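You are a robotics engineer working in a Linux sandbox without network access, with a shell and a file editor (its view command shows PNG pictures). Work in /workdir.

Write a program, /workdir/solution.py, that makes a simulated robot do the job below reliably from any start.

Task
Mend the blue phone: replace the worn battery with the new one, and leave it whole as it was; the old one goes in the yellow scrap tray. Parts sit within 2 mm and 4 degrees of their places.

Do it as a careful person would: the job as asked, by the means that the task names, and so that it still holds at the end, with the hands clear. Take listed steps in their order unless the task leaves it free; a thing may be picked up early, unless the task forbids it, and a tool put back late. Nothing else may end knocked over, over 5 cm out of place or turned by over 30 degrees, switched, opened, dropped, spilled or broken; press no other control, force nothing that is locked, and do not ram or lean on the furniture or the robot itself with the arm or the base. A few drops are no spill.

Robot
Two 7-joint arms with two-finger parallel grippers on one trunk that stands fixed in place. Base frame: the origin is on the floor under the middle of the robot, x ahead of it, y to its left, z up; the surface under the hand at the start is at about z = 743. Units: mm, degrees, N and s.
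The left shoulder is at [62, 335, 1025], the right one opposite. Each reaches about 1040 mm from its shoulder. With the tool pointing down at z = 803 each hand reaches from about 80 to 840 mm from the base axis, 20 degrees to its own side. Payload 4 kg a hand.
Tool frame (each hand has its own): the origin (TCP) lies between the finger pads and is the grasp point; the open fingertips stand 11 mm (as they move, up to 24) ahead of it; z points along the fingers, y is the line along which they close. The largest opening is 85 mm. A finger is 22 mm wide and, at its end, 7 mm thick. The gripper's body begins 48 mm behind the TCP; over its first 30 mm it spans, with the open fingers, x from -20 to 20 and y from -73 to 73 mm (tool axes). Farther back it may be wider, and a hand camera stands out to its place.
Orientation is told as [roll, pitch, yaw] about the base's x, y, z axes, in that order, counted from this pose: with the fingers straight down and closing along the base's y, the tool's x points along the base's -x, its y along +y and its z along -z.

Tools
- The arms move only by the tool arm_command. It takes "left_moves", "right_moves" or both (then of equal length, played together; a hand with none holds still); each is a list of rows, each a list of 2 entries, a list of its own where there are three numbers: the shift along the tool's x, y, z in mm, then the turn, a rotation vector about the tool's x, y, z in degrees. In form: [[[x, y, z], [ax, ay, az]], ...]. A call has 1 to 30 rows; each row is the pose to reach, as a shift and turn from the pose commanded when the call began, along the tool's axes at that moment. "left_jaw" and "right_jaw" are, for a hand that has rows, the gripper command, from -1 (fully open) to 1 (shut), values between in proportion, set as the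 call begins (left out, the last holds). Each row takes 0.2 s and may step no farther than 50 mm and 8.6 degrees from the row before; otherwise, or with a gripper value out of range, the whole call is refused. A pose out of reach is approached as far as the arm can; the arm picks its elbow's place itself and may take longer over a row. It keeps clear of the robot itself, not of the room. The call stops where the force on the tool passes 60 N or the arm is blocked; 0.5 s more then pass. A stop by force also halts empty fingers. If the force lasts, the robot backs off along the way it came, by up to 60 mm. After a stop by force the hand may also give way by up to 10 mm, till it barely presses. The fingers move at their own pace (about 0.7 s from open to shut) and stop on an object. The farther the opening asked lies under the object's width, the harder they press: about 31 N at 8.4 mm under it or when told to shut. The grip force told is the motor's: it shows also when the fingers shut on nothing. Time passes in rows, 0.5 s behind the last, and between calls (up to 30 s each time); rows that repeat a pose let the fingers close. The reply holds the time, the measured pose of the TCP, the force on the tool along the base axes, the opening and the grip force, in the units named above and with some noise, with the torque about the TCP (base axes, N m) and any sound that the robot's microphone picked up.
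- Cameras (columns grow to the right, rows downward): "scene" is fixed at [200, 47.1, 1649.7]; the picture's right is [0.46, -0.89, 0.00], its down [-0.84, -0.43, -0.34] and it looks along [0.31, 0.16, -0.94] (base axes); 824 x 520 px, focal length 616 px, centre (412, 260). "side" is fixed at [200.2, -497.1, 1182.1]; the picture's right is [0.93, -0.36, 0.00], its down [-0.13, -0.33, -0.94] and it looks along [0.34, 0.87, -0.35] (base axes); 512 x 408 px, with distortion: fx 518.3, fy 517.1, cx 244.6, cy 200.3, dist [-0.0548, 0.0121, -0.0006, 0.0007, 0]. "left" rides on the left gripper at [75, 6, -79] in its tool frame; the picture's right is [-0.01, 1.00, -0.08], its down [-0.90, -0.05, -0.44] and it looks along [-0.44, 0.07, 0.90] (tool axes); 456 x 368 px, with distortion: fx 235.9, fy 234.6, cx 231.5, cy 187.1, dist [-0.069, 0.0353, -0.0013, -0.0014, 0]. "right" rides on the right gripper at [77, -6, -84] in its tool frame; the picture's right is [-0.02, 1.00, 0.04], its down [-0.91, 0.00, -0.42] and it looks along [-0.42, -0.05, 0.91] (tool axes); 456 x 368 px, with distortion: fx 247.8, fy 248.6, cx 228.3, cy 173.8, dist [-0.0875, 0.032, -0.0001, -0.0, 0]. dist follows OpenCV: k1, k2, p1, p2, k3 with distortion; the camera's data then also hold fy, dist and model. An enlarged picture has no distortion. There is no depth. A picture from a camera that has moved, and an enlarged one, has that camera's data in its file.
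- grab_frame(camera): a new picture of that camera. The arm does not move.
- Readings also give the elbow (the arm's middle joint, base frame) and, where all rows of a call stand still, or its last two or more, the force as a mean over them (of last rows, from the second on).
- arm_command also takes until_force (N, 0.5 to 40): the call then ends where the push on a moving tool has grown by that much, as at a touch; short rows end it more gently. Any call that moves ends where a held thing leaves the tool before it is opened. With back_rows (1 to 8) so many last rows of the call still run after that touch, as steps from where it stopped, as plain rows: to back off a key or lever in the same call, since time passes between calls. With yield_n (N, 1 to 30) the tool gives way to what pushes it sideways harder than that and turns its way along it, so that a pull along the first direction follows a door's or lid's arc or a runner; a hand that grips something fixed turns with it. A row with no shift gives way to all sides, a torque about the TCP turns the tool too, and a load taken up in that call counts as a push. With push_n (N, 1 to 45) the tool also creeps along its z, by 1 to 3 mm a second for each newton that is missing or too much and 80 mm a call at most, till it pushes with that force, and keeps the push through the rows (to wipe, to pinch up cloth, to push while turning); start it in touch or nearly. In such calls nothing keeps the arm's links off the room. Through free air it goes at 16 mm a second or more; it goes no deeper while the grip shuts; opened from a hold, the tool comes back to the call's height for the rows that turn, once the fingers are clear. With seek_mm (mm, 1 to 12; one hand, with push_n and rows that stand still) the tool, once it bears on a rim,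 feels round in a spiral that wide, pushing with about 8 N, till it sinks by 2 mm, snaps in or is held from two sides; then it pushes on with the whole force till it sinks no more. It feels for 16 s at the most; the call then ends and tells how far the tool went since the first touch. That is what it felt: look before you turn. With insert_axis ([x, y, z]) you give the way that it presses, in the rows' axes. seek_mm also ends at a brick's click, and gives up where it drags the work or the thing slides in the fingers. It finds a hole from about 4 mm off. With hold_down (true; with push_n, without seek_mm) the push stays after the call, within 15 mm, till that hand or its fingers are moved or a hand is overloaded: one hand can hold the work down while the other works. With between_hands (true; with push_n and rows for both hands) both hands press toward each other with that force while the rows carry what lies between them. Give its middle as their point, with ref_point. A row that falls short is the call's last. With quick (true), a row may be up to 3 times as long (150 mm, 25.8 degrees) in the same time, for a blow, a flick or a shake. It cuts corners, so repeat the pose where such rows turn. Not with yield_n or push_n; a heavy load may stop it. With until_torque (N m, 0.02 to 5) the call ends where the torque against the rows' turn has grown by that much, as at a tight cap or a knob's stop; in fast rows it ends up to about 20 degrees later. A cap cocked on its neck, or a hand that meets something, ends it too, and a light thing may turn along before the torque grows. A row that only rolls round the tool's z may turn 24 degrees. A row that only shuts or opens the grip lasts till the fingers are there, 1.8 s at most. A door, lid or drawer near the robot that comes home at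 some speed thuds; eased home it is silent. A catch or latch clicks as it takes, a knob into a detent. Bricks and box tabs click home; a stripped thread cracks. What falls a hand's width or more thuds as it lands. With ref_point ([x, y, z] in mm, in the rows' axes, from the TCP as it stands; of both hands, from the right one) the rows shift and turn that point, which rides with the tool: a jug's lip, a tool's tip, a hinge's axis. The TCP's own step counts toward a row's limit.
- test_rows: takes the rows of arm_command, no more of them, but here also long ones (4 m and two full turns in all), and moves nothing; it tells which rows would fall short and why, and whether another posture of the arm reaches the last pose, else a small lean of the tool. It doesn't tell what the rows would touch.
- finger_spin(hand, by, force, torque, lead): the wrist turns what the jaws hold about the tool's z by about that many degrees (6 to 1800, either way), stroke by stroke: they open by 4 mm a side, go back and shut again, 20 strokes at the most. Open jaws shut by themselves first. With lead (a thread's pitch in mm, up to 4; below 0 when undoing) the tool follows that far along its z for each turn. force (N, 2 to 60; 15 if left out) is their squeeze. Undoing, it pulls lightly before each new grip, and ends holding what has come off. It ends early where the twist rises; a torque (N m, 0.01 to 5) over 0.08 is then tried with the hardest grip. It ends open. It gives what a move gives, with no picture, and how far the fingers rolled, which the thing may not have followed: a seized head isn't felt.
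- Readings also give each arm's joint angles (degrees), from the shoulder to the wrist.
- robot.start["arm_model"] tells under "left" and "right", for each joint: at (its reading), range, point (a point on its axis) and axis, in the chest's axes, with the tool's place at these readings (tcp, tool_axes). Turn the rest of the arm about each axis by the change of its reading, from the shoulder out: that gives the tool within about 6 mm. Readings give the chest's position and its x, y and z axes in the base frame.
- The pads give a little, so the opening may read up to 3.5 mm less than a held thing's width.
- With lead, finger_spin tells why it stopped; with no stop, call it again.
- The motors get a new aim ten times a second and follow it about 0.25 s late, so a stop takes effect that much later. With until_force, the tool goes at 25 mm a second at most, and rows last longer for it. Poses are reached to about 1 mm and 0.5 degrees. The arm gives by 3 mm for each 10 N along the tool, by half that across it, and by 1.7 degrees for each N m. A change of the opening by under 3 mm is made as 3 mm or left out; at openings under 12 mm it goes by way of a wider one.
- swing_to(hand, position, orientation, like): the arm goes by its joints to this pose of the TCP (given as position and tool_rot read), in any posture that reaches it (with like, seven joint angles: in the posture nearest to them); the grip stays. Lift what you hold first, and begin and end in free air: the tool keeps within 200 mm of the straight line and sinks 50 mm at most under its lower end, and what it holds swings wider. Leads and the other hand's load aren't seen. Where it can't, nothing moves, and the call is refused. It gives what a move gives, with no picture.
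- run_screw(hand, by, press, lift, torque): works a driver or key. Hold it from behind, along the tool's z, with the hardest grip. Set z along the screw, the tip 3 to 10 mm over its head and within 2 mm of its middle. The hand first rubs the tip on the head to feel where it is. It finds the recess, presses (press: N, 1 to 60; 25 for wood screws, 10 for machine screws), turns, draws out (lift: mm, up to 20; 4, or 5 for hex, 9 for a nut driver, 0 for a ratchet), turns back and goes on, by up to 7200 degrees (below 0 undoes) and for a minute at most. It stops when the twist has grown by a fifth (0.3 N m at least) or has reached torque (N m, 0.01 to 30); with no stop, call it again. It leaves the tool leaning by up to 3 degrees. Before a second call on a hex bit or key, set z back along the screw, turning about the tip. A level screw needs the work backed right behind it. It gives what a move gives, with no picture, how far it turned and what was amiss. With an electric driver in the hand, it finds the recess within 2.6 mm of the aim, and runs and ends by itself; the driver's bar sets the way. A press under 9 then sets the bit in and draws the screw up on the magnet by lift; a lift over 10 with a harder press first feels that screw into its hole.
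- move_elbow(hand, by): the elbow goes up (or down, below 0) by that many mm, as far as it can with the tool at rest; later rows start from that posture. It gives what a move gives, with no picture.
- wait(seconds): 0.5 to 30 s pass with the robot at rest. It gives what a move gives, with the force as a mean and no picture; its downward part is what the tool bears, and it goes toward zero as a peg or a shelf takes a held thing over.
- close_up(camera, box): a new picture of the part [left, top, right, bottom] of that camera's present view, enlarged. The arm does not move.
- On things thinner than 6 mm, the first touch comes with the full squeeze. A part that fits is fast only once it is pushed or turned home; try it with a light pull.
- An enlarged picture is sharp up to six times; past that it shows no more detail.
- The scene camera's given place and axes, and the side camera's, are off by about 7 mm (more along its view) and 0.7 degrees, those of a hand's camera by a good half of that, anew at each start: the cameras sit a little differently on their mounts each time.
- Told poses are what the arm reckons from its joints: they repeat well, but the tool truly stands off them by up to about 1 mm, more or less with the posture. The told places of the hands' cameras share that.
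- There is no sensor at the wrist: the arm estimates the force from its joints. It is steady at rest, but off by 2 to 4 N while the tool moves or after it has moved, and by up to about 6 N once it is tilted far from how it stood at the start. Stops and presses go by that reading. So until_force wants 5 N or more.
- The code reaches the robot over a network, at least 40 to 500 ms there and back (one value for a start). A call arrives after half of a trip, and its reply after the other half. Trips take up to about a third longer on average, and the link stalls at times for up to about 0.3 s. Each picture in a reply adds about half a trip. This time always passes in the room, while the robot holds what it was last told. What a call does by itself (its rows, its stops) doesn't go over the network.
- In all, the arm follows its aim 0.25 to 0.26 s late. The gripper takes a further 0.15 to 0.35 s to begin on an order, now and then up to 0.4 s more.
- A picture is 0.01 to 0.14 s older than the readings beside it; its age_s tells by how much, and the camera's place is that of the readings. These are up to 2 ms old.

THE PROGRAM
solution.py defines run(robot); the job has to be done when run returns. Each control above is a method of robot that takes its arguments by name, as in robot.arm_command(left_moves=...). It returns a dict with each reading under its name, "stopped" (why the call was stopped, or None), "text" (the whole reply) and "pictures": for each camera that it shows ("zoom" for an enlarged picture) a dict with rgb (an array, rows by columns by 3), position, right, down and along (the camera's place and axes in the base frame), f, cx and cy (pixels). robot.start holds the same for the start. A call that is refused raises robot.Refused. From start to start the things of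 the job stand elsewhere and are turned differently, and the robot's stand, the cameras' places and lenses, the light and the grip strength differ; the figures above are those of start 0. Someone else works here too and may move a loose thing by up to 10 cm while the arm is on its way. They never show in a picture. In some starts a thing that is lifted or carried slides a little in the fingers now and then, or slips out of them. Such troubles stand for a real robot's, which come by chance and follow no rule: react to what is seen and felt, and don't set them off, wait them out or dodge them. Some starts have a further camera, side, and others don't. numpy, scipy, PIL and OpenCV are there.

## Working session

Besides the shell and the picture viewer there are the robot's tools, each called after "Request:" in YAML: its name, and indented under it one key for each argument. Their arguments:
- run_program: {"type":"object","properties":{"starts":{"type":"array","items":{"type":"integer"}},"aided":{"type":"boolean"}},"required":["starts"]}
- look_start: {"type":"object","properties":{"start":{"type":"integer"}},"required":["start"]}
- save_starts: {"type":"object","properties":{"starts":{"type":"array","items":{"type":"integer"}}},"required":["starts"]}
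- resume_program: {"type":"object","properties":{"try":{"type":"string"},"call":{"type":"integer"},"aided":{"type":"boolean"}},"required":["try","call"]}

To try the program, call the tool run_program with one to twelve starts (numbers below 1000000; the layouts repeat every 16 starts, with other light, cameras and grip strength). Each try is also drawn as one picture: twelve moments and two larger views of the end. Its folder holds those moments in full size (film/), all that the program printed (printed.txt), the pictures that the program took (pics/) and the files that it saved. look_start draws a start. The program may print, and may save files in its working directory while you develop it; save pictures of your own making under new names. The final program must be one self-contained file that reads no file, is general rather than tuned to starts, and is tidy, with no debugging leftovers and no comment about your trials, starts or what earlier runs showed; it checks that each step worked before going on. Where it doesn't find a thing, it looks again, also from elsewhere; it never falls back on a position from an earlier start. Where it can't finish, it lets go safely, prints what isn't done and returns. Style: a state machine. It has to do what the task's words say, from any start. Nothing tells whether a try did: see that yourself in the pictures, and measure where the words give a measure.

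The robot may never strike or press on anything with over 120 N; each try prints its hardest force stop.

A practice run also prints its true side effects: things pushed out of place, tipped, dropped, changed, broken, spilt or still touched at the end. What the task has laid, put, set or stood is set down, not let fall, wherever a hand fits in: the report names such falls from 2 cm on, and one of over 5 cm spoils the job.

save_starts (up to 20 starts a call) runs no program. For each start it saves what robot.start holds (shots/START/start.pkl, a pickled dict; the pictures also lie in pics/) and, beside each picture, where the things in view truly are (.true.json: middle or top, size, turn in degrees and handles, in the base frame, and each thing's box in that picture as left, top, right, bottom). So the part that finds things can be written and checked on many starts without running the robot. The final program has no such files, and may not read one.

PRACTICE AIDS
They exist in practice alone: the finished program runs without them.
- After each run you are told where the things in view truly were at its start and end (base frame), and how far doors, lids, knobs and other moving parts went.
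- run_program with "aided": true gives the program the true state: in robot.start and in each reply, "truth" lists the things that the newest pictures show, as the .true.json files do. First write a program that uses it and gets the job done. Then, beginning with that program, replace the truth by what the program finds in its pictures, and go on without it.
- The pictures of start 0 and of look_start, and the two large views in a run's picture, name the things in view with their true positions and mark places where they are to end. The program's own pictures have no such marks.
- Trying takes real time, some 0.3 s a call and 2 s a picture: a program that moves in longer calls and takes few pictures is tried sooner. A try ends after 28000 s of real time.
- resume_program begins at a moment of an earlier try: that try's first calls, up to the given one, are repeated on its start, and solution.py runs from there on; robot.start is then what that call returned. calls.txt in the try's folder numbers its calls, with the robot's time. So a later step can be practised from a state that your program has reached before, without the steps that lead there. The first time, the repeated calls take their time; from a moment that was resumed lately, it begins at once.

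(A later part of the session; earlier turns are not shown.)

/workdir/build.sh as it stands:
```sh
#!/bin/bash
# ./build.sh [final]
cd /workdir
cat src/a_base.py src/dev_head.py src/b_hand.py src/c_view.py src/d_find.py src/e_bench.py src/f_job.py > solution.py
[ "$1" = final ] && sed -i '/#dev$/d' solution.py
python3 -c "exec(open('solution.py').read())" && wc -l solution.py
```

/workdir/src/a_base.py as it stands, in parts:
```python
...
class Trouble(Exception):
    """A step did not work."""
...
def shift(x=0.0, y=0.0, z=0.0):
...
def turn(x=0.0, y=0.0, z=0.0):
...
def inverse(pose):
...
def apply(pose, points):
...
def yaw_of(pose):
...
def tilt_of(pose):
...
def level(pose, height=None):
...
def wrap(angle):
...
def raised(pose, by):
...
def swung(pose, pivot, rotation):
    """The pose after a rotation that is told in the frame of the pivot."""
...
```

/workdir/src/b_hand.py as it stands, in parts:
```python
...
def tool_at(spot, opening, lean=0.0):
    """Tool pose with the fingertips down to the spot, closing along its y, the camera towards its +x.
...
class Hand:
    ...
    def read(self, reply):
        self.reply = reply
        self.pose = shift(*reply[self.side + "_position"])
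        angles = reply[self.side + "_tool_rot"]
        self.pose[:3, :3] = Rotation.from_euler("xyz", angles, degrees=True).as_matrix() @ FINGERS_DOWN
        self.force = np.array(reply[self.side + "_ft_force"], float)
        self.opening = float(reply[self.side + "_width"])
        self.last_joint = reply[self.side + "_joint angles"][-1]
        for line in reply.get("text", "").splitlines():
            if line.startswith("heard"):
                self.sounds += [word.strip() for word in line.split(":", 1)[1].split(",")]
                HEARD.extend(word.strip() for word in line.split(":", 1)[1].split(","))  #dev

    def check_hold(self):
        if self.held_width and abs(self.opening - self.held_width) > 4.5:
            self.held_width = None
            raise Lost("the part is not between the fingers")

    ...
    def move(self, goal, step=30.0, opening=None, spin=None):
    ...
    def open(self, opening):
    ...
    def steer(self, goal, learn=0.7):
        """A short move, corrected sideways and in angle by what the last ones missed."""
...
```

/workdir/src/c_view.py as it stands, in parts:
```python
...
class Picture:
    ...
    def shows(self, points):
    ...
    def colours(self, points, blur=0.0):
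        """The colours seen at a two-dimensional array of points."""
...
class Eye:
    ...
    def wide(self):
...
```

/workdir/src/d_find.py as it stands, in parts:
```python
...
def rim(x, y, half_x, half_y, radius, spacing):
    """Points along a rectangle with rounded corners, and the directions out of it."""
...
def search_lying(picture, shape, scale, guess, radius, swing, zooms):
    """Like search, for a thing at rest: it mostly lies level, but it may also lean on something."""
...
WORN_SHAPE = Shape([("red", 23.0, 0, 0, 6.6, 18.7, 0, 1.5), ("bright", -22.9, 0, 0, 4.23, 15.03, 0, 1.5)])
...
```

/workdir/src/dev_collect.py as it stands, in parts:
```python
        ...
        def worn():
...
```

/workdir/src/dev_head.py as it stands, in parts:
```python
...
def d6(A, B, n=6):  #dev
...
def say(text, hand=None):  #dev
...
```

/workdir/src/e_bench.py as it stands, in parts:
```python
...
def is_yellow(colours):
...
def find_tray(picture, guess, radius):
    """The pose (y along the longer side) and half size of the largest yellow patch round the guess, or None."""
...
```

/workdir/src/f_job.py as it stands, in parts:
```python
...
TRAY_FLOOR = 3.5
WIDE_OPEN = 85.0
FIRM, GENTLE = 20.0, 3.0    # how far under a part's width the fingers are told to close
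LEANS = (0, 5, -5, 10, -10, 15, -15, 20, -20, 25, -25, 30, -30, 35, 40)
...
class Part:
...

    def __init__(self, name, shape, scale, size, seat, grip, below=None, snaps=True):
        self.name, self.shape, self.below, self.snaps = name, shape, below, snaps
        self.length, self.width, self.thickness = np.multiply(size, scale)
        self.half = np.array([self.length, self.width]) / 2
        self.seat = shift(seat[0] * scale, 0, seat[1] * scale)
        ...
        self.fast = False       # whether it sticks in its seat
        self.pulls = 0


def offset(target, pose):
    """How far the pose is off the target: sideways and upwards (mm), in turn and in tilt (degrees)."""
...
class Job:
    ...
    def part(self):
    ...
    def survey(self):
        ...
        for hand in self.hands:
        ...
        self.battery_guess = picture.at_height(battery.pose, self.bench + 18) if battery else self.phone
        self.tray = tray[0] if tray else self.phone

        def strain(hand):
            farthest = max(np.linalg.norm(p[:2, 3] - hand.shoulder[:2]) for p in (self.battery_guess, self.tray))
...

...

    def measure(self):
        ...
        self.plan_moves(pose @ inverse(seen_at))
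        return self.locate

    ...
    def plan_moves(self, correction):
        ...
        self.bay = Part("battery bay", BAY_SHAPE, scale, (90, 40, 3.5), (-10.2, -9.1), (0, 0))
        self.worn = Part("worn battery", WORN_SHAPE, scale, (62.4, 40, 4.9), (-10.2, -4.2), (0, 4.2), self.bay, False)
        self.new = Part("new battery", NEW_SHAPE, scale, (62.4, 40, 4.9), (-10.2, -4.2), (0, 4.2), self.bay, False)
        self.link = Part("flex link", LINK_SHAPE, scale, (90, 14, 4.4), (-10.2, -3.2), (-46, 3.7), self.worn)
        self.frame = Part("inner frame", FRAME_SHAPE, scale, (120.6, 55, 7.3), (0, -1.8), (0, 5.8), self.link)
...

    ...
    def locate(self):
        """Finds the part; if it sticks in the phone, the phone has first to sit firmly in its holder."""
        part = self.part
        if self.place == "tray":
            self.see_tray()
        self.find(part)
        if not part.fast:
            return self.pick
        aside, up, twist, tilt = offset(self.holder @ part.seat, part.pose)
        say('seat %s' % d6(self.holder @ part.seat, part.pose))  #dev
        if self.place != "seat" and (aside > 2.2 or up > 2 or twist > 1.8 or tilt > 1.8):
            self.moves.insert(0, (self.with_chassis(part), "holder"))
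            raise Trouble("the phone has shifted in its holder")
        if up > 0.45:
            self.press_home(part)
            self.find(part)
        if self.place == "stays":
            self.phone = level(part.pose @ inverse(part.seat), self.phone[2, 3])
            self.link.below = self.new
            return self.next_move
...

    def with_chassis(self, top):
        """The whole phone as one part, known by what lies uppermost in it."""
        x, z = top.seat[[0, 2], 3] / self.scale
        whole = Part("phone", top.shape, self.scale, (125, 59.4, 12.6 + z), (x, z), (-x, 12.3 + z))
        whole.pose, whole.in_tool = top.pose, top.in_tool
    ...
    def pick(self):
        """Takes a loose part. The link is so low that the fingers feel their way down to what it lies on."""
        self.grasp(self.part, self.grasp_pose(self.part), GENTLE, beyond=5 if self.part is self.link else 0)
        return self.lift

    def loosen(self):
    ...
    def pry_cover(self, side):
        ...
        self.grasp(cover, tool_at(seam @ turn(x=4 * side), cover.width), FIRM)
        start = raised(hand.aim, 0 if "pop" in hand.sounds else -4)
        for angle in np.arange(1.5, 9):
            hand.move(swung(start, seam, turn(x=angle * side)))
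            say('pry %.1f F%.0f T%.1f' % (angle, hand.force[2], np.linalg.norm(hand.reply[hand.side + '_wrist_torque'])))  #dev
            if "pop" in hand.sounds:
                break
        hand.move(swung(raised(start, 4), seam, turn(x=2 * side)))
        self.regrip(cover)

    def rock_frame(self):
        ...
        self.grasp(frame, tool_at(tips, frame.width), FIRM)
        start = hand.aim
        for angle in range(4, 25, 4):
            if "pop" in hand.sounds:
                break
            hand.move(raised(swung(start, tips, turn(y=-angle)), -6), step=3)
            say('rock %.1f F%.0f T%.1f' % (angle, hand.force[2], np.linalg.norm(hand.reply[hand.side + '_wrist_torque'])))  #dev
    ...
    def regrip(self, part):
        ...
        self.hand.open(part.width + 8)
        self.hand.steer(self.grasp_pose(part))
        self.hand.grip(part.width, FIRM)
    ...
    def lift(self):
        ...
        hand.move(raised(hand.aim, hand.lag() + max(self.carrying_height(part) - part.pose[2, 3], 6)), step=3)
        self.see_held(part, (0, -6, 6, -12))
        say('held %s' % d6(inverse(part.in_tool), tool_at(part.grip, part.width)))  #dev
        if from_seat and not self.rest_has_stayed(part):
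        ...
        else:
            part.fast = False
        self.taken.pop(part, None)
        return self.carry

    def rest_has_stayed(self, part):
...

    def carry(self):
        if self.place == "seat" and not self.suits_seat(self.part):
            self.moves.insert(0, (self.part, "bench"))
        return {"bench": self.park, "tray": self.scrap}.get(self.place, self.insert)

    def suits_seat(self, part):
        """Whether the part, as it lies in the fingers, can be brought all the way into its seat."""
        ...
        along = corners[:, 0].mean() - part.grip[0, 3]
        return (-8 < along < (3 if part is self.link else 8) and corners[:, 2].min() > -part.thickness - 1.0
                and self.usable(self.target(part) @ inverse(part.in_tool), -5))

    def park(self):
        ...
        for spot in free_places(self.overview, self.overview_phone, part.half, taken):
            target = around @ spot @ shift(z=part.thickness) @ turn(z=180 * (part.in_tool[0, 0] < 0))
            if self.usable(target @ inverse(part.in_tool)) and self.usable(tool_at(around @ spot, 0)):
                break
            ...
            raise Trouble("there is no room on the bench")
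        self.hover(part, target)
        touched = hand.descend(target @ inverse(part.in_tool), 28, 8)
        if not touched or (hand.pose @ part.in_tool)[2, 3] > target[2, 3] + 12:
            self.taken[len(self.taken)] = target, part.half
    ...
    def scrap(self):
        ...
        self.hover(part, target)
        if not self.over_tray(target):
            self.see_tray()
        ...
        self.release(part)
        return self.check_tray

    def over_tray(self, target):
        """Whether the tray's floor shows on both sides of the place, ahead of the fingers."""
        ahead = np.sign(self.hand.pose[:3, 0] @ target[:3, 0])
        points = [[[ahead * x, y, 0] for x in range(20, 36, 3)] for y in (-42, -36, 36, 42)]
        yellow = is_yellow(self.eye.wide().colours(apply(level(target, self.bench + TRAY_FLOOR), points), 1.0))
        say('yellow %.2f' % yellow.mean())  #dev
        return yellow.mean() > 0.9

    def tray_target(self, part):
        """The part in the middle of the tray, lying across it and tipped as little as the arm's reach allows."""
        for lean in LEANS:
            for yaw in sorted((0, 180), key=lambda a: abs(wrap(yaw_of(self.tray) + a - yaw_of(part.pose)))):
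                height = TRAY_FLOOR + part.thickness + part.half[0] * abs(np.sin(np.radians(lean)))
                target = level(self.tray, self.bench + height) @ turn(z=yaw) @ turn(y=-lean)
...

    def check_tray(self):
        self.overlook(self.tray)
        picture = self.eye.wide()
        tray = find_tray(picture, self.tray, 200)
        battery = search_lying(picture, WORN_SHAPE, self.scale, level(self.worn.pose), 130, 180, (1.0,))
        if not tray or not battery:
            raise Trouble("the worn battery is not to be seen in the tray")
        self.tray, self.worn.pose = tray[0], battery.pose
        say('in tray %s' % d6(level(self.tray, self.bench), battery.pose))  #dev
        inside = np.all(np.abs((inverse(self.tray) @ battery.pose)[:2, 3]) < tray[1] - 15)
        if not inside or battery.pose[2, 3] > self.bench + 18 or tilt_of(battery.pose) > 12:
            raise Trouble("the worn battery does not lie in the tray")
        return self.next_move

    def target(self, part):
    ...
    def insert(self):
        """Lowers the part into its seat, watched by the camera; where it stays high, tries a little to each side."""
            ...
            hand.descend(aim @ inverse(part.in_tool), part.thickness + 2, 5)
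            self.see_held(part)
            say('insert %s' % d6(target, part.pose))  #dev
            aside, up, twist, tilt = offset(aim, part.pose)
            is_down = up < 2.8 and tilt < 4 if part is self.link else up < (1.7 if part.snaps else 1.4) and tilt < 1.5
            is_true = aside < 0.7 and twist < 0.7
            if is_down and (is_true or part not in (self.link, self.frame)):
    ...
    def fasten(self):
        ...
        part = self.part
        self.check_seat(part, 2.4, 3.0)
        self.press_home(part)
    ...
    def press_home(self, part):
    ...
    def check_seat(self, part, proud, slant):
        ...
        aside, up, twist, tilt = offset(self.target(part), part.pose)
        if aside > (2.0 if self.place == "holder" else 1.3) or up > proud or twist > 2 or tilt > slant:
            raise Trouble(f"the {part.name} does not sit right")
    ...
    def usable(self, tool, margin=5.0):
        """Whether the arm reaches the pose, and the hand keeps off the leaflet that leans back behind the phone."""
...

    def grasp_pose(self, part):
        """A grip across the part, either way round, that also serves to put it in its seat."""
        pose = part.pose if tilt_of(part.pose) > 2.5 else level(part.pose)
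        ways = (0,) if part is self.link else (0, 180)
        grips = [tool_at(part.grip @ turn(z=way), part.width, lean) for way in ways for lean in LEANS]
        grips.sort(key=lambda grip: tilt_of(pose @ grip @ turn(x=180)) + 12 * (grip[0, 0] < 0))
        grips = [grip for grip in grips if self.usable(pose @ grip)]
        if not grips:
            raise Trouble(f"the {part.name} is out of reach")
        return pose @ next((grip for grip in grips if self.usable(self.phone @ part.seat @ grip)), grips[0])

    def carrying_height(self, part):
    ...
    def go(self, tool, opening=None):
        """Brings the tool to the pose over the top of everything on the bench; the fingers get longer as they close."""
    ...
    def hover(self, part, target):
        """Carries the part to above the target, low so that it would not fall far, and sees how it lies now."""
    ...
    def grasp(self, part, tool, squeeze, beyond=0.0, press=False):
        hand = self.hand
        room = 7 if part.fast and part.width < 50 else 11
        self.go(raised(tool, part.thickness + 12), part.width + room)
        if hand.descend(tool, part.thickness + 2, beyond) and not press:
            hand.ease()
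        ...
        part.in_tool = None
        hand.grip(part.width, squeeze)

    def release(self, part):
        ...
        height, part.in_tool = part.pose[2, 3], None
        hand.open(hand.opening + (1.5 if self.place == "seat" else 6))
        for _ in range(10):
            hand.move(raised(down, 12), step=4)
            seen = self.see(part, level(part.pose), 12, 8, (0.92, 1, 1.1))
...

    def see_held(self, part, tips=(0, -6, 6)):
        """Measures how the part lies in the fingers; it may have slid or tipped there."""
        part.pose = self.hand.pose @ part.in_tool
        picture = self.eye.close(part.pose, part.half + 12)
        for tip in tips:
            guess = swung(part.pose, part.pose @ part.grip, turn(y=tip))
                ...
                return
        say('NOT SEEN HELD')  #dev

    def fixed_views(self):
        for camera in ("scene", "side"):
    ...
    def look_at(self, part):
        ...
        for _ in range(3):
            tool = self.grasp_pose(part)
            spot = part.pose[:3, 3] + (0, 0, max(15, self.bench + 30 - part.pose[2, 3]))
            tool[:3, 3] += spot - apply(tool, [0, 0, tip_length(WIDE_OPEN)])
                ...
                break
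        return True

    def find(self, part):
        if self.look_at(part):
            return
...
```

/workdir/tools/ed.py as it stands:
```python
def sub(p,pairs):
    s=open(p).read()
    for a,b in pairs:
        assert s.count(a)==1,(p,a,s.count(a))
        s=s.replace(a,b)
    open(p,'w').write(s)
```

View /tmp/a.png

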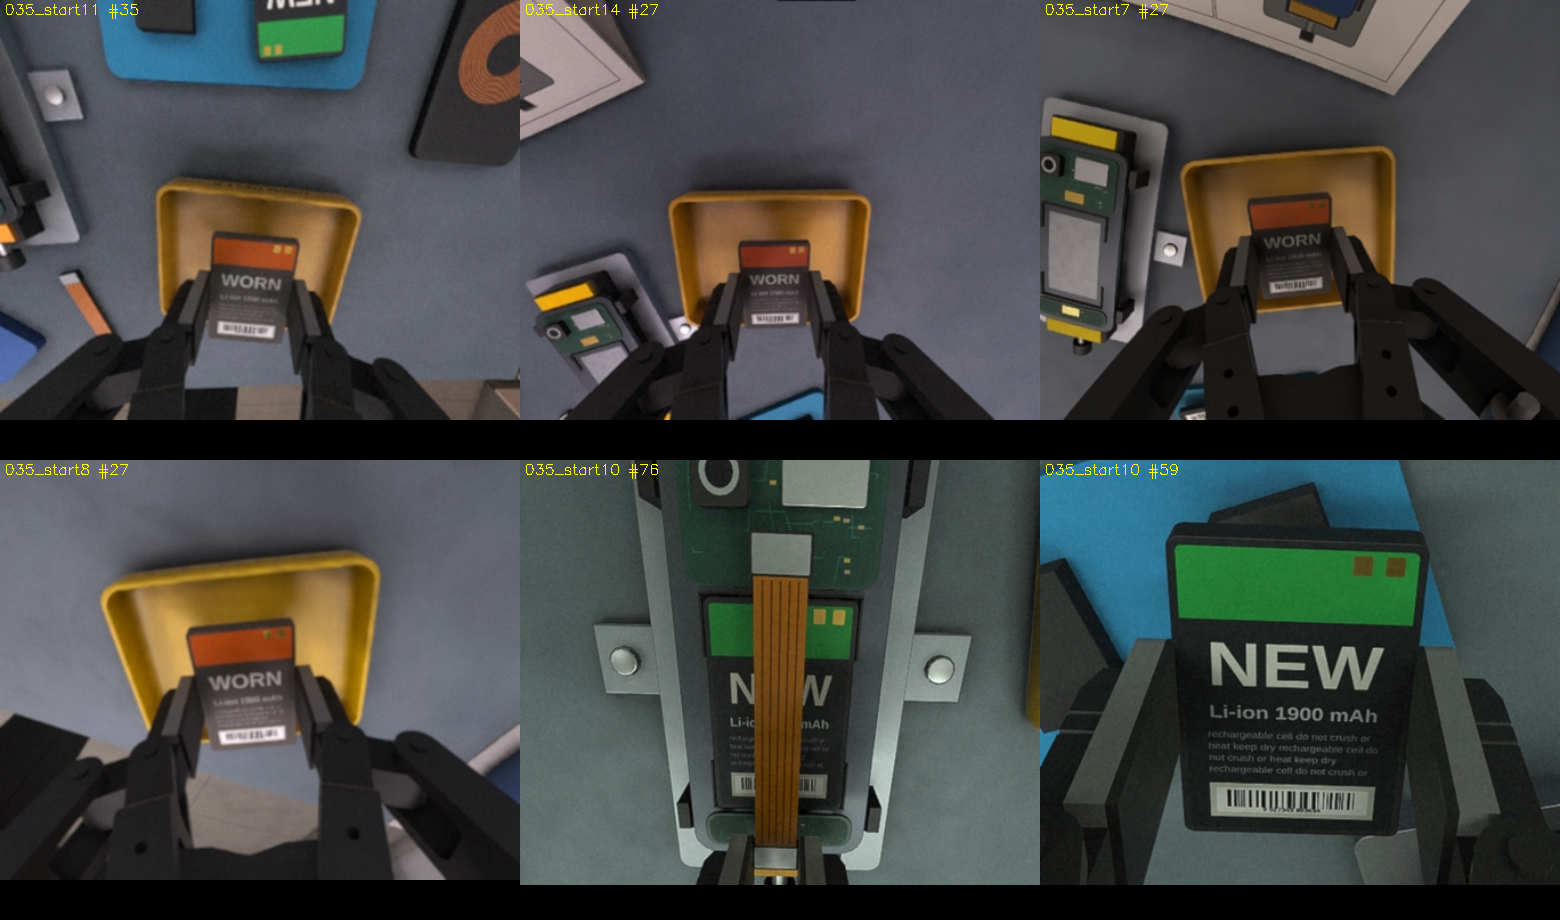

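```bash
cd /workdir && python3 - <<'E'
exec(open('tools/ed.py').read())
sub('src/b_hand.py',[
('''        self.last_joint = reply[self.side + "_joint angles"][-1]
''','''        self.squeeze = float(reply[self.side + "_finger_force"])
'''),
('''self.held_width and abs(self.opening - self.held_width) > 4.5:''','''self.held_width and (abs(self.opening - self.held_width) > 4.5 or self.squeeze < 4):'''),
])
sub('src/f_job.py',[
('''        self.pulls = 0
''','''        self.pulls = 0          # how often it has been pulled at
        self.missed = []        # the grips that did not hold it

    def span(self, grip):
        """The part's size between the fingers."""
        return self.length if abs(grip[0, 1]) > 0.7 else self.width

    def grips(self):
        """Where the fingertips can take the part, each with how much worse that is than the usual grip."""
        usual, about = self.grip, turn(z=180)
        if usual[0, 3] < -self.length / 3:
            return [(usual, 0), (about @ usual, 40)]
        across = [(shift(x * self.length) @ usual, 150 * abs(x)) for x in (0, 0.28, -0.28)]
        if self.length < WIDE_OPEN - 12:
            across.append((usual @ turn(z=90), 35))
        return across + [(spot @ about, cost + 12) for spot, cost in across]
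'''),
('''        aside, up, twist, tilt = offset(self.holder @ part.seat, part.pose)
        say('seat %s' % d6(self.holder @ part.seat, part.pose))  #dev
        if self.place != "seat" and (aside > 2.2 or up > 2 or twist > 1.8 or tilt > 1.8):
            self.moves.insert(0, (self.with_chassis(part), "holder"))
            raise Trouble("the phone has shifted in its holder")
        if up > 0.45:
            self.press_home(part)
            self.find(part)
''','''        say('seat %s' % d6(self.holder @ part.seat, part.pose))  #dev
        aside, up, twist, tilt = offset(self.holder @ part.seat, part.pose)
        if 0.45 < up < 4 and aside < 2.5 and tilt < 2:
            self.press_home(part)
            self.find(part)
            aside, up, twist, tilt = offset(self.holder @ part.seat, part.pose)
        if self.place != "seat" and (aside > 2.5 or up > 1.5 or twist > 2 or tilt > 2):
            self.moves.insert(0, (self.with_chassis(part), "holder"))
            raise Trouble("the phone has shifted in its holder")
'''),
('''        if not part.fast:
            return self.pick
''','''        if not part.fast:
            return self.next_move if self.place == "tray" and self.lies_in_tray(part) else self.pick
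'''),
('''        self.grasp(self.part, self.grasp_pose(self.part), GENTLE, beyond=5 if self.part is self.link else 0)
        return self.lift
''','''        part = self.part
        tool, spot = self.choose_grip(part)
        part.missed.append(spot)
        self.grasp(part, tool, GENTLE, beyond=5 if part is self.link else 0)
        return self.lift
'''),
('''        start = raised(hand.aim, 0 if "pop" in hand.sounds else -4)
        for angle in np.arange(1.5, 9):
            hand.move(swung(start, seam, turn(x=angle * side)))
''','''        start = hand.aim
        for angle in np.arange(1.5, 9):
            popped = "pop" in hand.sounds
            hand.move(swung(raised(start, -4), seam, turn(x=angle * side)))
'''),
('''            if "pop" in hand.sounds:
                break
        hand.move(swung(raised(start, 4), seam, turn(x=2 * side)))
''','''            if popped and angle > 2 or hand.sounds.count("pop") > 1:
                break
        hand.move(swung(start, seam, turn(x=2.5 * side)))
'''),
('''self.hand.steer(self.grasp_pose(part))''','''self.hand.steer(self.choose_grip(part)[0])'''),
('''            tool = self.grasp_pose(part)
''','''            tool = self.choose_grip(part)[0]
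'''),
('''        self.see_held(part, (0, -6, 6, -12))
''','''        seen = self.see_held(part)
'''),
('''            part.fast = False
        self.taken.pop(part, None)
        return self.carry
''','''            part.fast, part.missed = False, []
        self.taken.pop(part, None)
        if self.place == "seat" and not (seen and self.suits_seat(part)):
            self.moves.insert(0, (part, "bench"))
        return {"bench": self.park, "tray": self.scrap}.get(self.place, self.insert)
'''),
('''    def carry(self):
        if self.place == "seat" and not self.suits_seat(self.part):
            self.moves.insert(0, (self.part, "bench"))
        return {"bench": self.park, "tray": self.scrap}.get(self.place, self.insert)

''',''),
('''corners[:, 2].min() > -part.thickness - 1.0
                and self.usable''','''corners[:, 2].min() > -part.thickness - 1.8
                and part.span(part.in_tool) == part.width and self.usable'''),
('''            target = around @ spot @ shift(z=part.thickness) @ turn(z=180 * (part.in_tool[0, 0] < 0))
''','''            target = around @ spot @ shift(z=part.thickness) @ turn(z=180 * (part.in_tool[0, 0] < -0.5))
'''),
('if not self.over_tray(target):','if not self.tray_is_there():'),
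('''    def over_tray(self, target):
        """Whether the tray's floor shows on both sides of the place, ahead of the fingers."""
        ahead = np.sign(self.hand.pose[:3, 0] @ target[:3, 0])
        points = [[[ahead * x, y, 0] for x in range(20, 36, 3)] for y in (-42, -36, 36, 42)]
        yellow = is_yellow(self.eye.wide().colours(apply(level(target, self.bench + TRAY_FLOOR), points), 1.0))
        say('yellow %.2f' % yellow.mean())  #dev
        return yellow.mean() > 0.9
''','''    def tray_is_there(self):
        """Whether the yellow still ends at the tray's rim, as far as that shows ahead of the fingers."""
        places, outs = rim(0, 0, *self.tray_half, 10, 5)
        ahead = places @ (self.hand.pose[:3, 0] @ self.tray[:3, :2]) > 10
        points = places[ahead, None] + outs[ahead, None] * np.arange(-8, 15)[:, None]
        yellow = is_yellow(self.eye.wide().colours(apply(self.tray, np.pad(points, ((0, 0), (0, 0), (0, 1))))))
        say('yellow %.2f %.2f' % (yellow.any(1).mean(), yellow[:, -1].mean()))  #dev
        return np.mean(yellow.any(1) & ~yellow[:, -1]) > 0.8
'''),
('''        """The part in the middle of the tray, lying across it and tipped as little as the arm's reach allows."""
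        for lean in LEANS:
            for yaw in sorted((0, 180), key=lambda a: abs(wrap(yaw_of(self.tray) + a - yaw_of(part.pose)))):
''','''        """The part in the middle of the tray, best lying across it, and tipped as little as the reach allows."""
        near = 180 * (abs(wrap(yaw_of(self.tray) - yaw_of(part.pose))) > 90)
        for lean in LEANS:
            for yaw in near + np.array([0, 180, 30, -30, 150, -150, 90, -90]):
'''),
('''        self.overlook(self.tray)
        picture = self.eye.wide()
        tray = find_tray(picture, self.tray, 200)
        battery = search_lying(picture, WORN_SHAPE, self.scale, level(self.worn.pose), 130, 180, (1.0,))
        if not tray or not battery:
            raise Trouble("the worn battery is not to be seen in the tray")
        self.tray, self.worn.pose = tray[0], battery.pose
        say('in tray %s' % d6(level(self.tray, self.bench), battery.pose))  #dev
        inside = np.all(np.abs((inverse(self.tray) @ battery.pose)[:2, 3]) < tray[1] - 15)
        if not inside or battery.pose[2, 3] > self.bench + 18 or tilt_of(battery.pose) > 12:
            raise Trouble("the worn battery does not lie in the tray")
        return self.next_move
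''','''        inside = np.all(np.abs((inverse(self.tray) @ part.pose)[:2, 3]) < self.tray_half - 15)
        say('in tray %s' % d6(level(self.tray, self.bench), part.pose))  #dev
        return inside and part.pose[2, 3] < self.bench + TRAY_FLOOR + part.thickness + 5 and tilt_of(part.pose) < 8
'''),
('    def check_tray(self):','    def lies_in_tray(self, part):'),
('return self.check_tray','return self.locate'),
('''    def grasp_pose(self, part):
        """A grip across the part, either way round, that also serves to put it in its seat."""
        pose = part.pose if tilt_of(part.pose) > 2.5 else level(part.pose)
        ways = (0,) if part is self.link else (0, 180)
        grips = [tool_at(part.grip @ turn(z=way), part.width, lean) for way in ways for lean in LEANS]
        grips.sort(key=lambda grip: tilt_of(pose @ grip @ turn(x=180)) + 12 * (grip[0, 0] < 0))
        grips = [grip for grip in grips if self.usable(pose @ grip)]
        if not grips:
            raise Trouble(f"the {part.name} is out of reach")
        return pose @ next((grip for grip in grips if self.usable(self.phone @ part.seat @ grip)), grips[0])
''','''    def choose_grip(self, part):
        """The tool's pose and its spot on the part: upright if it can be, and good also for the part's seat."""
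        pose, choices = part.pose if tilt_of(part.pose) > 2.5 else level(part.pose), []
        for spot, cost in part.grips():
            cost += 30 * sum(np.allclose(np.abs(spot[:3, :3]), np.abs(other[:3, :3])) and spot[0, 3] == other[0, 3]
                             for other in part.missed)
            for lean in LEANS:
                grip = tool_at(spot, part.span(spot), lean)
                if self.usable(pose @ grip):
                    unfit = not self.usable(self.phone @ part.seat @ grip)
                    choices.append((cost + tilt_of(pose @ grip @ turn(x=180)) + 35 * unfit, pose @ grip, spot))
        if not choices:
            raise Trouble(f"the {part.name} is out of reach")
        return min(choices, key=lambda choice: choice[0])[1:]
'''),
('''        room = 7 if part.fast and part.width < 50 else 11
        self.go(raised(tool, part.thickness + 12), part.width + room)
''','''        span = part.span(inverse(part.pose) @ tool)
        in_phone = offset(self.phone @ part.seat, part.pose)[0] < 6
        self.go(raised(tool, part.thickness + 12), span + (7 if in_phone and span < 50 else 11))
'''),
('hand.grip(part.width, squeeze)','hand.grip(span, squeeze)'),
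('''        hand.open(hand.opening + (1.5 if self.place == "seat" else 6))
        for _ in range(10):
''','''        for opening in hand.opening + np.array([1.8, 5, 8, 12] if self.place == "seat" else [6, 9, 12]):
            was = hand.opening  #dev
            hand.open(opening)
            if self.place == "seat": say('opened %.1f %.0fN' % (hand.opening - was, hand.squeeze))  #dev
'''),
('''    def see_held(self, part, tips=(0, -6, 6)):
        """Measures how the part lies in the fingers; it may have slid or tipped there."""''','''    def see_held(self, part):
        """Measures how the part lies in the fingers, where it may have slid or tipped; tells whether it shows."""'''),
('for tip in tips:','for tip in (0, -7, 7, -15, 15, -25, 25):'),
('''                return
        say('NOT SEEN HELD')  #dev
''','''                return True
        say('NOT SEEN HELD')  #dev
        return False
'''),
('''        self.see_held(part)

    def overlook''','''        return self.see_held(part)

    def overlook'''),
('''        self.hover(part, target)
        hand.sounds.clear()
''','''        if not self.hover(part, target) or self.place == "seat" and not self.suits_seat(part):
            raise Trouble(f"the {part.name} has slid in the fingers")
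        hand.sounds.clear()
'''),
('''            is_down = up < 2.8 and tilt < 4 if part is self.link else up < (1.7 if part.snaps else 1.4) and tilt < 1.5
''','''            is_down = up < part.proud and tilt < (4 if part is self.link else 1.5)
'''),
('''size, seat, grip, below=None, snaps=True):
        self.name, self.shape, self.below, self.snaps = name, shape, below, snaps
''','''size, seat, grip, below=None, snaps=True, proud=1.7):
        self.name, self.shape, self.below, self.snaps, self.proud = name, shape, below, snaps, proud
'''),
('(0, 4.2), self.bay, False)\n        self.link','(0, 4.2), self.bay, False, 1.4)\n        self.link'),
('(-46, 3.7), self.worn)','(-46, 3.7), self.worn, proud=2.8)'),
('(-x, 12.3 + z))','(-x, 12.3 + z), proud=2.8)'),
('self.check_seat(part, 2.4, 3.0)','self.check_seat(part, part.proud + 0.7, 3.0)'),
('twist > 2 or tilt > slant','twist > 2.4 or tilt > slant'),
('''                self.tray = tray[0]
                return
''','''                self.tray, self.tray_half = tray
                return
'''),
])
E
./build.sh
```

```text
1256 solution.py
```

Request:
run_program:
  starts: [8,12,13,15,100,101,102,103]

```text
start 8: the program ran to its end; ended at 2887 s after 2542 calls; force stops 0; side effects: none; picture: runs/036_start8/film.png
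truly, at the start (base frame, mm): new battery middle [786.0, -45.0, 750.0], turned -120.0 degrees; phone chassis middle [697.0, 68.0, 763.0], turned -78.0 degrees; blue back cover middle [697.0, 68.0, 767.0], turned -78.0 degrees; scrap top [601.0, -116.0, 738.0], turned -46.0 degrees; blue parts board middle [619.0, 241.0, 737.0], turned 60.0 degrees; white keymat middle [635.0, 494.0, 750.0], turned -32.0 degrees; silver arrow pad middle [567.0, 532.0, 750.0], turned -32.0 degrees; clear screen lens middle [669.0, 547.0, 748.0], turned -32.0 degrees; yellow scrap tray middle [601.0, -116.0, 747.0], turned -46.0 degrees; wide parts board middle [604.0, 588.0, 740.0], turned -32.0 degrees; red front cover middle [617.0, 612.0, 743.0], turned -32.0 degrees; small display middle [702.0, 601.0, 748.0], turned -32.0 degrees; green main board middle [554.0, 651.0, 748.0], turned -32.0 degrees; leaflet middle [927.0, 149.0, 862.0], turned -69.0 degrees
truly, at the end (base frame, mm): new battery middle [688.0, 66.0, 766.0], turned -78.0 degrees; phone chassis middle [698.0, 68.0, 765.0], turned -78.0 degrees; amber flex link middle [688.0, 66.0, 767.0], turned -78.0 degrees; black inner frame middle [698.0, 69.0, 768.0], turned -78.0 degrees; blue back cover middle [607.0, 204.0, 745.0], turned -118.0 degrees; worn battery middle [601.0, -115.0, 740.0], turned -75.0 degrees; scrap top [601.0, -116.0, 738.0], turned -46.0 degrees; yellow scrap tray middle [601.0, -116.0, 747.0], turned -46.0 degrees; blue parts board middle [619.0, 241.0, 737.0], turned 60.0 degrees; small battery board middle [785.0, -78.0, 740.0], turned -96.0 degrees; leaflet middle [927.0, 149.0, 862.0], turned -69.0 degrees
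fasten: the inner frame does not sit right
fasten: the inner frame does not sit right
fasten: the inner frame does not sit right
fasten: the inner frame does not sit right
fasten: the inner frame does not sit right
fasten: the inner frame does not sit right
fasten: the inner frame does not sit right
fasten: the inner frame does not sit right
fasten: the inner frame does not sit right
fasten: the inner frame does not sit right
fasten: the inner frame does not sit right
fasten: the inner frame does not sit right
Not done: inner frame to the seat, back cover to the seat

start 12: the program ran to its end; ended at 887 s after 842 calls; force stops 0; side effects: none; picture: runs/036_start12/film.png
truly, at the start (base frame, mm): new battery middle [451.0, -148.0, 760.0], turned -62.0 degrees; phone chassis middle [578.0, -65.0, 774.0], turned -95.0 degrees; blue back cover middle [578.0, -65.0, 778.0], turned -95.0 degrees; scrap top [604.0, -232.0, 748.0], turned -87.0 degrees; blue parts board middle [589.0, 132.0, 747.0], turned -140.0 degrees; blue cleaning caddy middle [476.0, -543.0, 764.0], turned -95.0 degrees; yellow scrap tray middle [604.0, -232.0, 756.0], turned -87.0 degrees; small battery board middle [465.0, -177.0, 751.0], turned -59.0 degrees; white spray bottle middle [615.0, -711.0, 797.0], turned -95.0 degrees; clear screen lens middle [607.0, 378.0, 758.0], turned -99.0 degrees; white keymat middle [541.0, 388.0, 760.0], turned -99.0 degrees; leaflet middle [841.0, -95.0, 867.0], turned -92.0 degrees; small display middle [672.0, 367.0, 758.0], turned -99.0 degrees; leaflet middle [794.0, -679.0, 867.0], turned -92.0 degrees; small wooden rack middle [581.0, -773.0, 781.0], turned -95.0 degrees
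truly, at the end (base frame, mm): new battery middle [567.0, -64.0, 776.0], turned -95.0 degrees; phone chassis middle [578.0, -65.0, 774.0], turned -95.0 degrees; amber flex link middle [567.0, -64.0, 777.0], turned -96.0 degrees; black inner frame middle [578.0, -65.0, 777.0], turned -95.0 degrees; blue back cover middle [578.0, -65.0, 778.0], turned -95.0 degrees; worn battery middle [606.0, -240.0, 751.0], turned -117.0 degrees; scrap top [600.0, -235.0, 748.0], turned -84.0 degrees; small battery board middle [465.0, -177.0, 751.0], turned -59.0 degrees; blue parts board middle [589.0, 132.0, 747.0], turned -140.0 degrees; yellow scrap tray middle [600.0, -235.0, 756.0], turned -84.0 degrees; blue cleaning caddy middle [476.0, -543.0, 764.0], turned -95.0 degrees; leaflet middle [841.0, -95.0, 867.0], turned -92.0 degrees; white spray bottle middle [615.0, -711.0, 797.0], turned -95.0 degrees
scrap: the part is not between the fingers
looking for the worn battery
pick: the part is not between the fingers
pick: the part is not between the fingers
The battery is replaced, the phone is closed and the worn battery lies in the tray.

start 13: the program ran to its end; ended at 791 s after 752 calls; force stops 0; side effects: none; picture: runs/036_start13/film.png
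truly, at the start (base frame, mm): new battery middle [525.0, -65.0, 765.0], turned 118.0 degrees; phone chassis middle [638.0, 53.0, 779.0], turned -89.0 degrees; blue back cover middle [638.0, 53.0, 782.0], turned -89.0 degrees; scrap top [661.0, -100.0, 753.0], turned -88.0 degrees; blue parts board middle [604.0, 258.0, 752.0], turned -114.0 degrees; small battery board middle [536.0, -97.0, 756.0], turned -79.0 degrees; yellow scrap tray middle [661.0, -100.0, 762.0], turned -88.0 degrees; blue cleaning caddy middle [597.0, -460.0, 769.0], turned -65.0 degrees; white keymat middle [609.0, 500.0, 765.0], turned -37.0 degrees; silver arrow pad middle [546.0, 543.0, 765.0], turned -37.0 degrees; clear screen lens middle [648.0, 550.0, 763.0], turned -37.0 degrees
truly, at the end (base frame, mm): new battery middle [628.0, 53.0, 780.0], turned -89.0 degrees; phone chassis middle [638.0, 53.0, 779.0], turned -89.0 degrees; amber flex link middle [628.0, 53.0, 781.0], turned -88.0 degrees; blue back cover middle [638.0, 53.0, 782.0], turned -89.0 degrees; worn battery middle [662.0, -99.0, 756.0], turned -87.0 degrees; scrap top [661.0, -100.0, 753.0], turned -88.0 degrees; small battery board middle [536.0, -97.0, 756.0], turned -79.0 degrees; yellow scrap tray middle [661.0, -100.0, 762.0], turned -88.0 degrees; blue parts board middle [604.0, 258.0, 752.0], turned -114.0 degrees; blue cleaning caddy middle [597.0, -460.0, 769.0], turned -65.0 degrees; leaflet middle [895.0, 17.0, 884.0], turned -95.0 degrees
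the whole phone came up with the back cover; putting it back
The battery is replaced, the phone is closed and the worn battery lies in the tray.

start 15: the program ran to its end; ended at 1163 s after 858 calls; force stops 0; side effects: none; picture: runs/036_start15/film.png
truly, at the start (base frame, mm): new battery middle [659.0, 88.0, 750.0], turned -39.0 degrees; phone chassis middle [627.0, 175.0, 764.0], turned -87.0 degrees; blue back cover middle [627.0, 175.0, 767.0], turned -87.0 degrees; scrap top [479.0, 131.0, 739.0], turned -94.0 degrees; blue parts board middle [553.0, 335.0, 739.0], turned -73.0 degrees; white keymat middle [578.0, 589.0, 751.0], turned -75.0 degrees; clear screen lens middle [641.0, 606.0, 750.0], turned -75.0 degrees; yellow scrap tray middle [479.0, 131.0, 748.0], turned -94.0 degrees; silver arrow pad middle [554.0, 664.0, 751.0], turned -75.0 degrees; small display middle [704.0, 623.0, 750.0], turned -75.0 degrees; wide parts board middle [621.0, 681.0, 742.0], turned -75.0 degrees; red front cover middle [648.0, 690.0, 746.0], turned -75.0 degrees; small battery board middle [669.0, 53.0, 742.0], turned -69.0 degrees; green main board middle [628.0, 763.0, 750.0], turned -75.0 degrees
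truly, at the end (base frame, mm): new battery middle [617.0, 175.0, 765.0], turned -87.0 degrees; phone chassis middle [627.0, 175.0, 764.0], turned -87.0 degrees; amber flex link middle [617.0, 175.0, 766.0], turned -88.0 degrees; black inner frame middle [627.0, 175.0, 766.0], turned -87.0 degrees; blue back cover middle [627.0, 175.0, 767.0], turned -87.0 degrees; worn battery middle [479.0, 130.0, 742.0], turned -94.0 degrees; scrap top [479.0, 131.0, 739.0], turned -94.0 degrees; yellow scrap tray middle [479.0, 131.0, 748.0], turned -94.0 degrees; blue parts board middle [553.0, 335.0, 739.0], turned -73.0 degrees; small battery board middle [669.0, 53.0, 742.0], turned -69.0 degrees; blue cleaning caddy middle [590.0, -323.0, 757.0], turned -83.0 degrees; leaflet middle [884.0, 165.0, 873.0], turned -89.0 degrees
the whole phone came up with the back cover; putting it back
the whole phone came up with the back cover; putting it back
fasten: the flex link does not sit right
The battery is replaced, the phone is closed and the worn battery lies in the tray.

start 100: the program ran to its end; ended at 801 s after 688 calls; force stops 0; side effects: none; picture: runs/036_start100/film.png
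truly, at the start (base frame, mm): new battery middle [575.0, -181.0, 746.0], turned 87.0 degrees; phone chassis middle [573.0, 4.0, 759.0], turned -96.0 degrees; blue back cover middle [573.0, 4.0, 763.0], turned -96.0 degrees; scrap top [441.0, -118.0, 735.0], turned 94.0 degrees; small battery board middle [582.0, -150.0, 738.0], turned 67.0 degrees; yellow scrap tray middle [441.0, -118.0, 744.0], turned 94.0 degrees; blue parts board middle [582.0, 226.0, 735.0], turned -64.0 degrees; blue cleaning caddy middle [479.0, -482.0, 750.0], turned -81.0 degrees; leaflet middle [810.0, 15.0, 869.0], turned -91.0 degrees; white keymat middle [533.0, 473.0, 748.0], turned -86.0 degrees; clear screen lens middle [599.0, 477.0, 746.0], turned -86.0 degrees; small display middle [665.0, 481.0, 746.0], turned -86.0 degrees
truly, at the end (base frame, mm): new battery middle [564.0, 5.0, 761.0], turned -95.0 degrees; phone chassis middle [573.0, 4.0, 759.0], turned -96.0 degrees; amber flex link middle [564.0, 5.0, 762.0], turned -96.0 degrees; blue back cover middle [573.0, 4.0, 763.0], turned -95.0 degrees; worn battery middle [441.0, -117.0, 738.0], turned -86.0 degrees; scrap top [440.0, -118.0, 735.0], turned 94.0 degrees; yellow scrap tray middle [440.0, -118.0, 744.0], turned 94.0 degrees; small battery board middle [582.0, -150.0, 738.0], turned 67.0 degrees; blue parts board middle [582.0, 226.0, 735.0], turned -64.0 degrees; blue cleaning caddy middle [479.0, -482.0, 750.0], turned -81.0 degrees; white spray bottle middle [603.0, -643.0, 789.0], turned -96.0 degrees; leaflet middle [810.0, 15.0, 869.0], turned -91.0 degrees; small wooden rack middle [568.0, -704.0, 769.0], turned -96.0 degrees
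fasten: the flex link does not sit right
The battery is replaced, the phone is closed and the worn battery lies in the tray.

start 101: the program ran to its end; ended at 776 s after 666 calls; force stops 0; side effects: none; picture: runs/036_start101/film.png
truly, at the start (base frame, mm): new battery middle [617.0, 18.0, 749.0], turned -94.0 degrees; phone chassis middle [558.0, 120.0, 762.0], turned -91.0 degrees; blue back cover middle [558.0, 120.0, 766.0], turned -91.0 degrees; scrap top [463.0, -33.0, 737.0], turned -82.0 degrees; blue parts board middle [488.0, 311.0, 736.0], turned -112.0 degrees; yellow scrap tray middle [463.0, -33.0, 745.0], turned -82.0 degrees; small battery board middle [612.0, -12.0, 740.0], turned -103.0 degrees; small display middle [541.0, 546.0, 748.0], turned -121.0 degrees; clear screen lens middle [487.0, 579.0, 748.0], turned -121.0 degrees; leaflet middle [815.0, 104.0, 860.0], turned -96.0 degrees; white keymat middle [432.0, 612.0, 749.0], turned -121.0 degrees; blue cleaning caddy middle [516.0, -371.0, 752.0], turned -78.0 degrees
truly, at the end (base frame, mm): new battery middle [548.0, 120.0, 764.0], turned -91.0 degrees; phone chassis middle [558.0, 120.0, 762.0], turned -91.0 degrees; amber flex link middle [548.0, 120.0, 765.0], turned -90.0 degrees; blue back cover middle [558.0, 120.0, 766.0], turned -90.0 degrees; worn battery middle [465.0, -32.0, 740.0], turned -82.0 degrees; scrap top [463.0, -33.0, 737.0], turned -82.0 degrees; yellow scrap tray middle [463.0, -33.0, 745.0], turned -82.0 degrees; blue parts board middle [488.0, 311.0, 736.0], turned -112.0 degrees; small battery board middle [612.0, -12.0, 740.0], turned -103.0 degrees; blue cleaning caddy middle [516.0, -371.0, 752.0], turned -78.0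 degrees; white spray bottle middle [642.0, -521.0, 789.0], turned -91.0 degrees; small wooden rack middle [612.0, -586.0, 771.0], turned -91.0 degrees; yellow dust brush middle [640.0, -653.0, 793.0], turned -91.0 degrees; leaflet middle [815.0, 104.0, 860.0], turned -96.0 degrees
The battery is replaced, the phone is closed and the worn battery lies in the tray.

start 102: the program ran to its end; ended at 820 s after 708 calls; force stops 0; side effects: none; picture: runs/036_start102/film.png
truly, at the start (base frame, mm): new battery middle [478.0, 132.0, 759.0], turned -119.0 degrees; phone chassis middle [579.0, 258.0, 771.0], turned -79.0 degrees; blue back cover middle [579.0, 258.0, 775.0], turned -79.0 degrees; scrap top [652.0, 98.0, 749.0], turned -93.0 degrees; small battery board middle [466.0, 97.0, 751.0], turned -106.0 degrees; blue parts board middle [567.0, 463.0, 748.0], turned -125.0 degrees; clear screen lens middle [466.0, 693.0, 759.0], turned -100.0 degrees; small display middle [532.0, 682.0, 759.0], turned -100.0 degrees; white keymat middle [399.0, 705.0, 761.0], turned -100.0 degrees; yellow scrap tray middle [652.0, 98.0, 757.0], turned -93.0 degrees; blue cleaning caddy middle [606.0, -255.0, 765.0], turned -59.0 degrees; red front cover middle [508.0, 763.0, 755.0], turned -100.0 degrees
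truly, at the end (base frame, mm): new battery middle [570.0, 257.0, 773.0], turned -79.0 degrees; phone chassis middle [579.0, 258.0, 771.0], turned -79.0 degrees; amber flex link middle [570.0, 257.0, 774.0], turned -77.0 degrees; blue back cover middle [579.0, 258.0, 775.0], turned -79.0 degrees; worn battery middle [653.0, 99.0, 751.0], turned 87.0 degrees; scrap top [652.0, 101.0, 749.0], turned -93.0 degrees; small battery board middle [466.0, 97.0, 751.0], turned -106.0 degrees; yellow scrap tray middle [652.0, 101.0, 757.0], turned -93.0 degrees; blue parts board middle [567.0, 463.0, 748.0], turned -125.0 degrees; leaflet middle [833.0, 223.0, 880.0], turned -81.0 degrees
the whole phone came up with the back cover; putting it back
The battery is replaced, the phone is closed and the worn battery lies in the tray.

start 103: the program ran to its end; ended at 1039 s after 873 calls; force stops 0; side effects: none; picture: runs/036_start103/film.png
truly, at the start (base frame, mm): new battery middle [512.0, -20.0, 762.0], turned 124.0 degrees; phone chassis middle [654.0, 99.0, 775.0], turned -86.0 degrees; blue back cover middle [654.0, 99.0, 779.0], turned -86.0 degrees; scrap top [700.0, -29.0, 751.0], turned -66.0 degrees; small battery board middle [522.0, -49.0, 754.0], turned -65.0 degrees; blue parts board middle [642.0, 326.0, 751.0], turned -26.0 degrees; white keymat middle [556.0, 551.0, 763.0], turned -78.0 degrees; clear screen lens middle [619.0, 564.0, 762.0], turned -78.0 degrees; yellow scrap tray middle [700.0, -29.0, 760.0], turned -66.0 degrees; silver arrow pad middle [536.0, 628.0, 764.0], turned -78.0 degrees; blue cleaning caddy middle [622.0, -391.0, 768.0], turned -83.0 degrees
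truly, at the end (base frame, mm): new battery middle [644.0, 99.0, 777.0], turned -86.0 degrees; phone chassis middle [654.0, 99.0, 775.0], turned -86.0 degrees; amber flex link middle [644.0, 99.0, 778.0], turned -86.0 degrees; black inner frame middle [654.0, 99.0, 778.0], turned -86.0 degrees; blue back cover middle [654.0, 99.0, 779.0], turned -86.0 degrees; worn battery middle [702.0, -28.0, 754.0], turned -67.0 degrees; scrap top [700.0, -29.0, 751.0], turned -66.0 degrees; small battery board middle [522.0, -49.0, 754.0], turned -65.0 degrees; yellow scrap tray middle [700.0, -29.0, 760.0], turned -66.0 degrees; blue parts board middle [642.0, 326.0, 751.0], turned -26.0 degrees; blue cleaning caddy middle [622.0, -391.0, 768.0], turned -83.0 degrees; leaflet middle [901.0, 163.0, 888.0], turned -89.0 degrees
looking for the flex link
pick: the part is not between the fingers
pick: the part is not between the fingers
fasten: the flex link does not sit right
The battery is replaced, the phone is closed and the worn battery lies in the tray.
```

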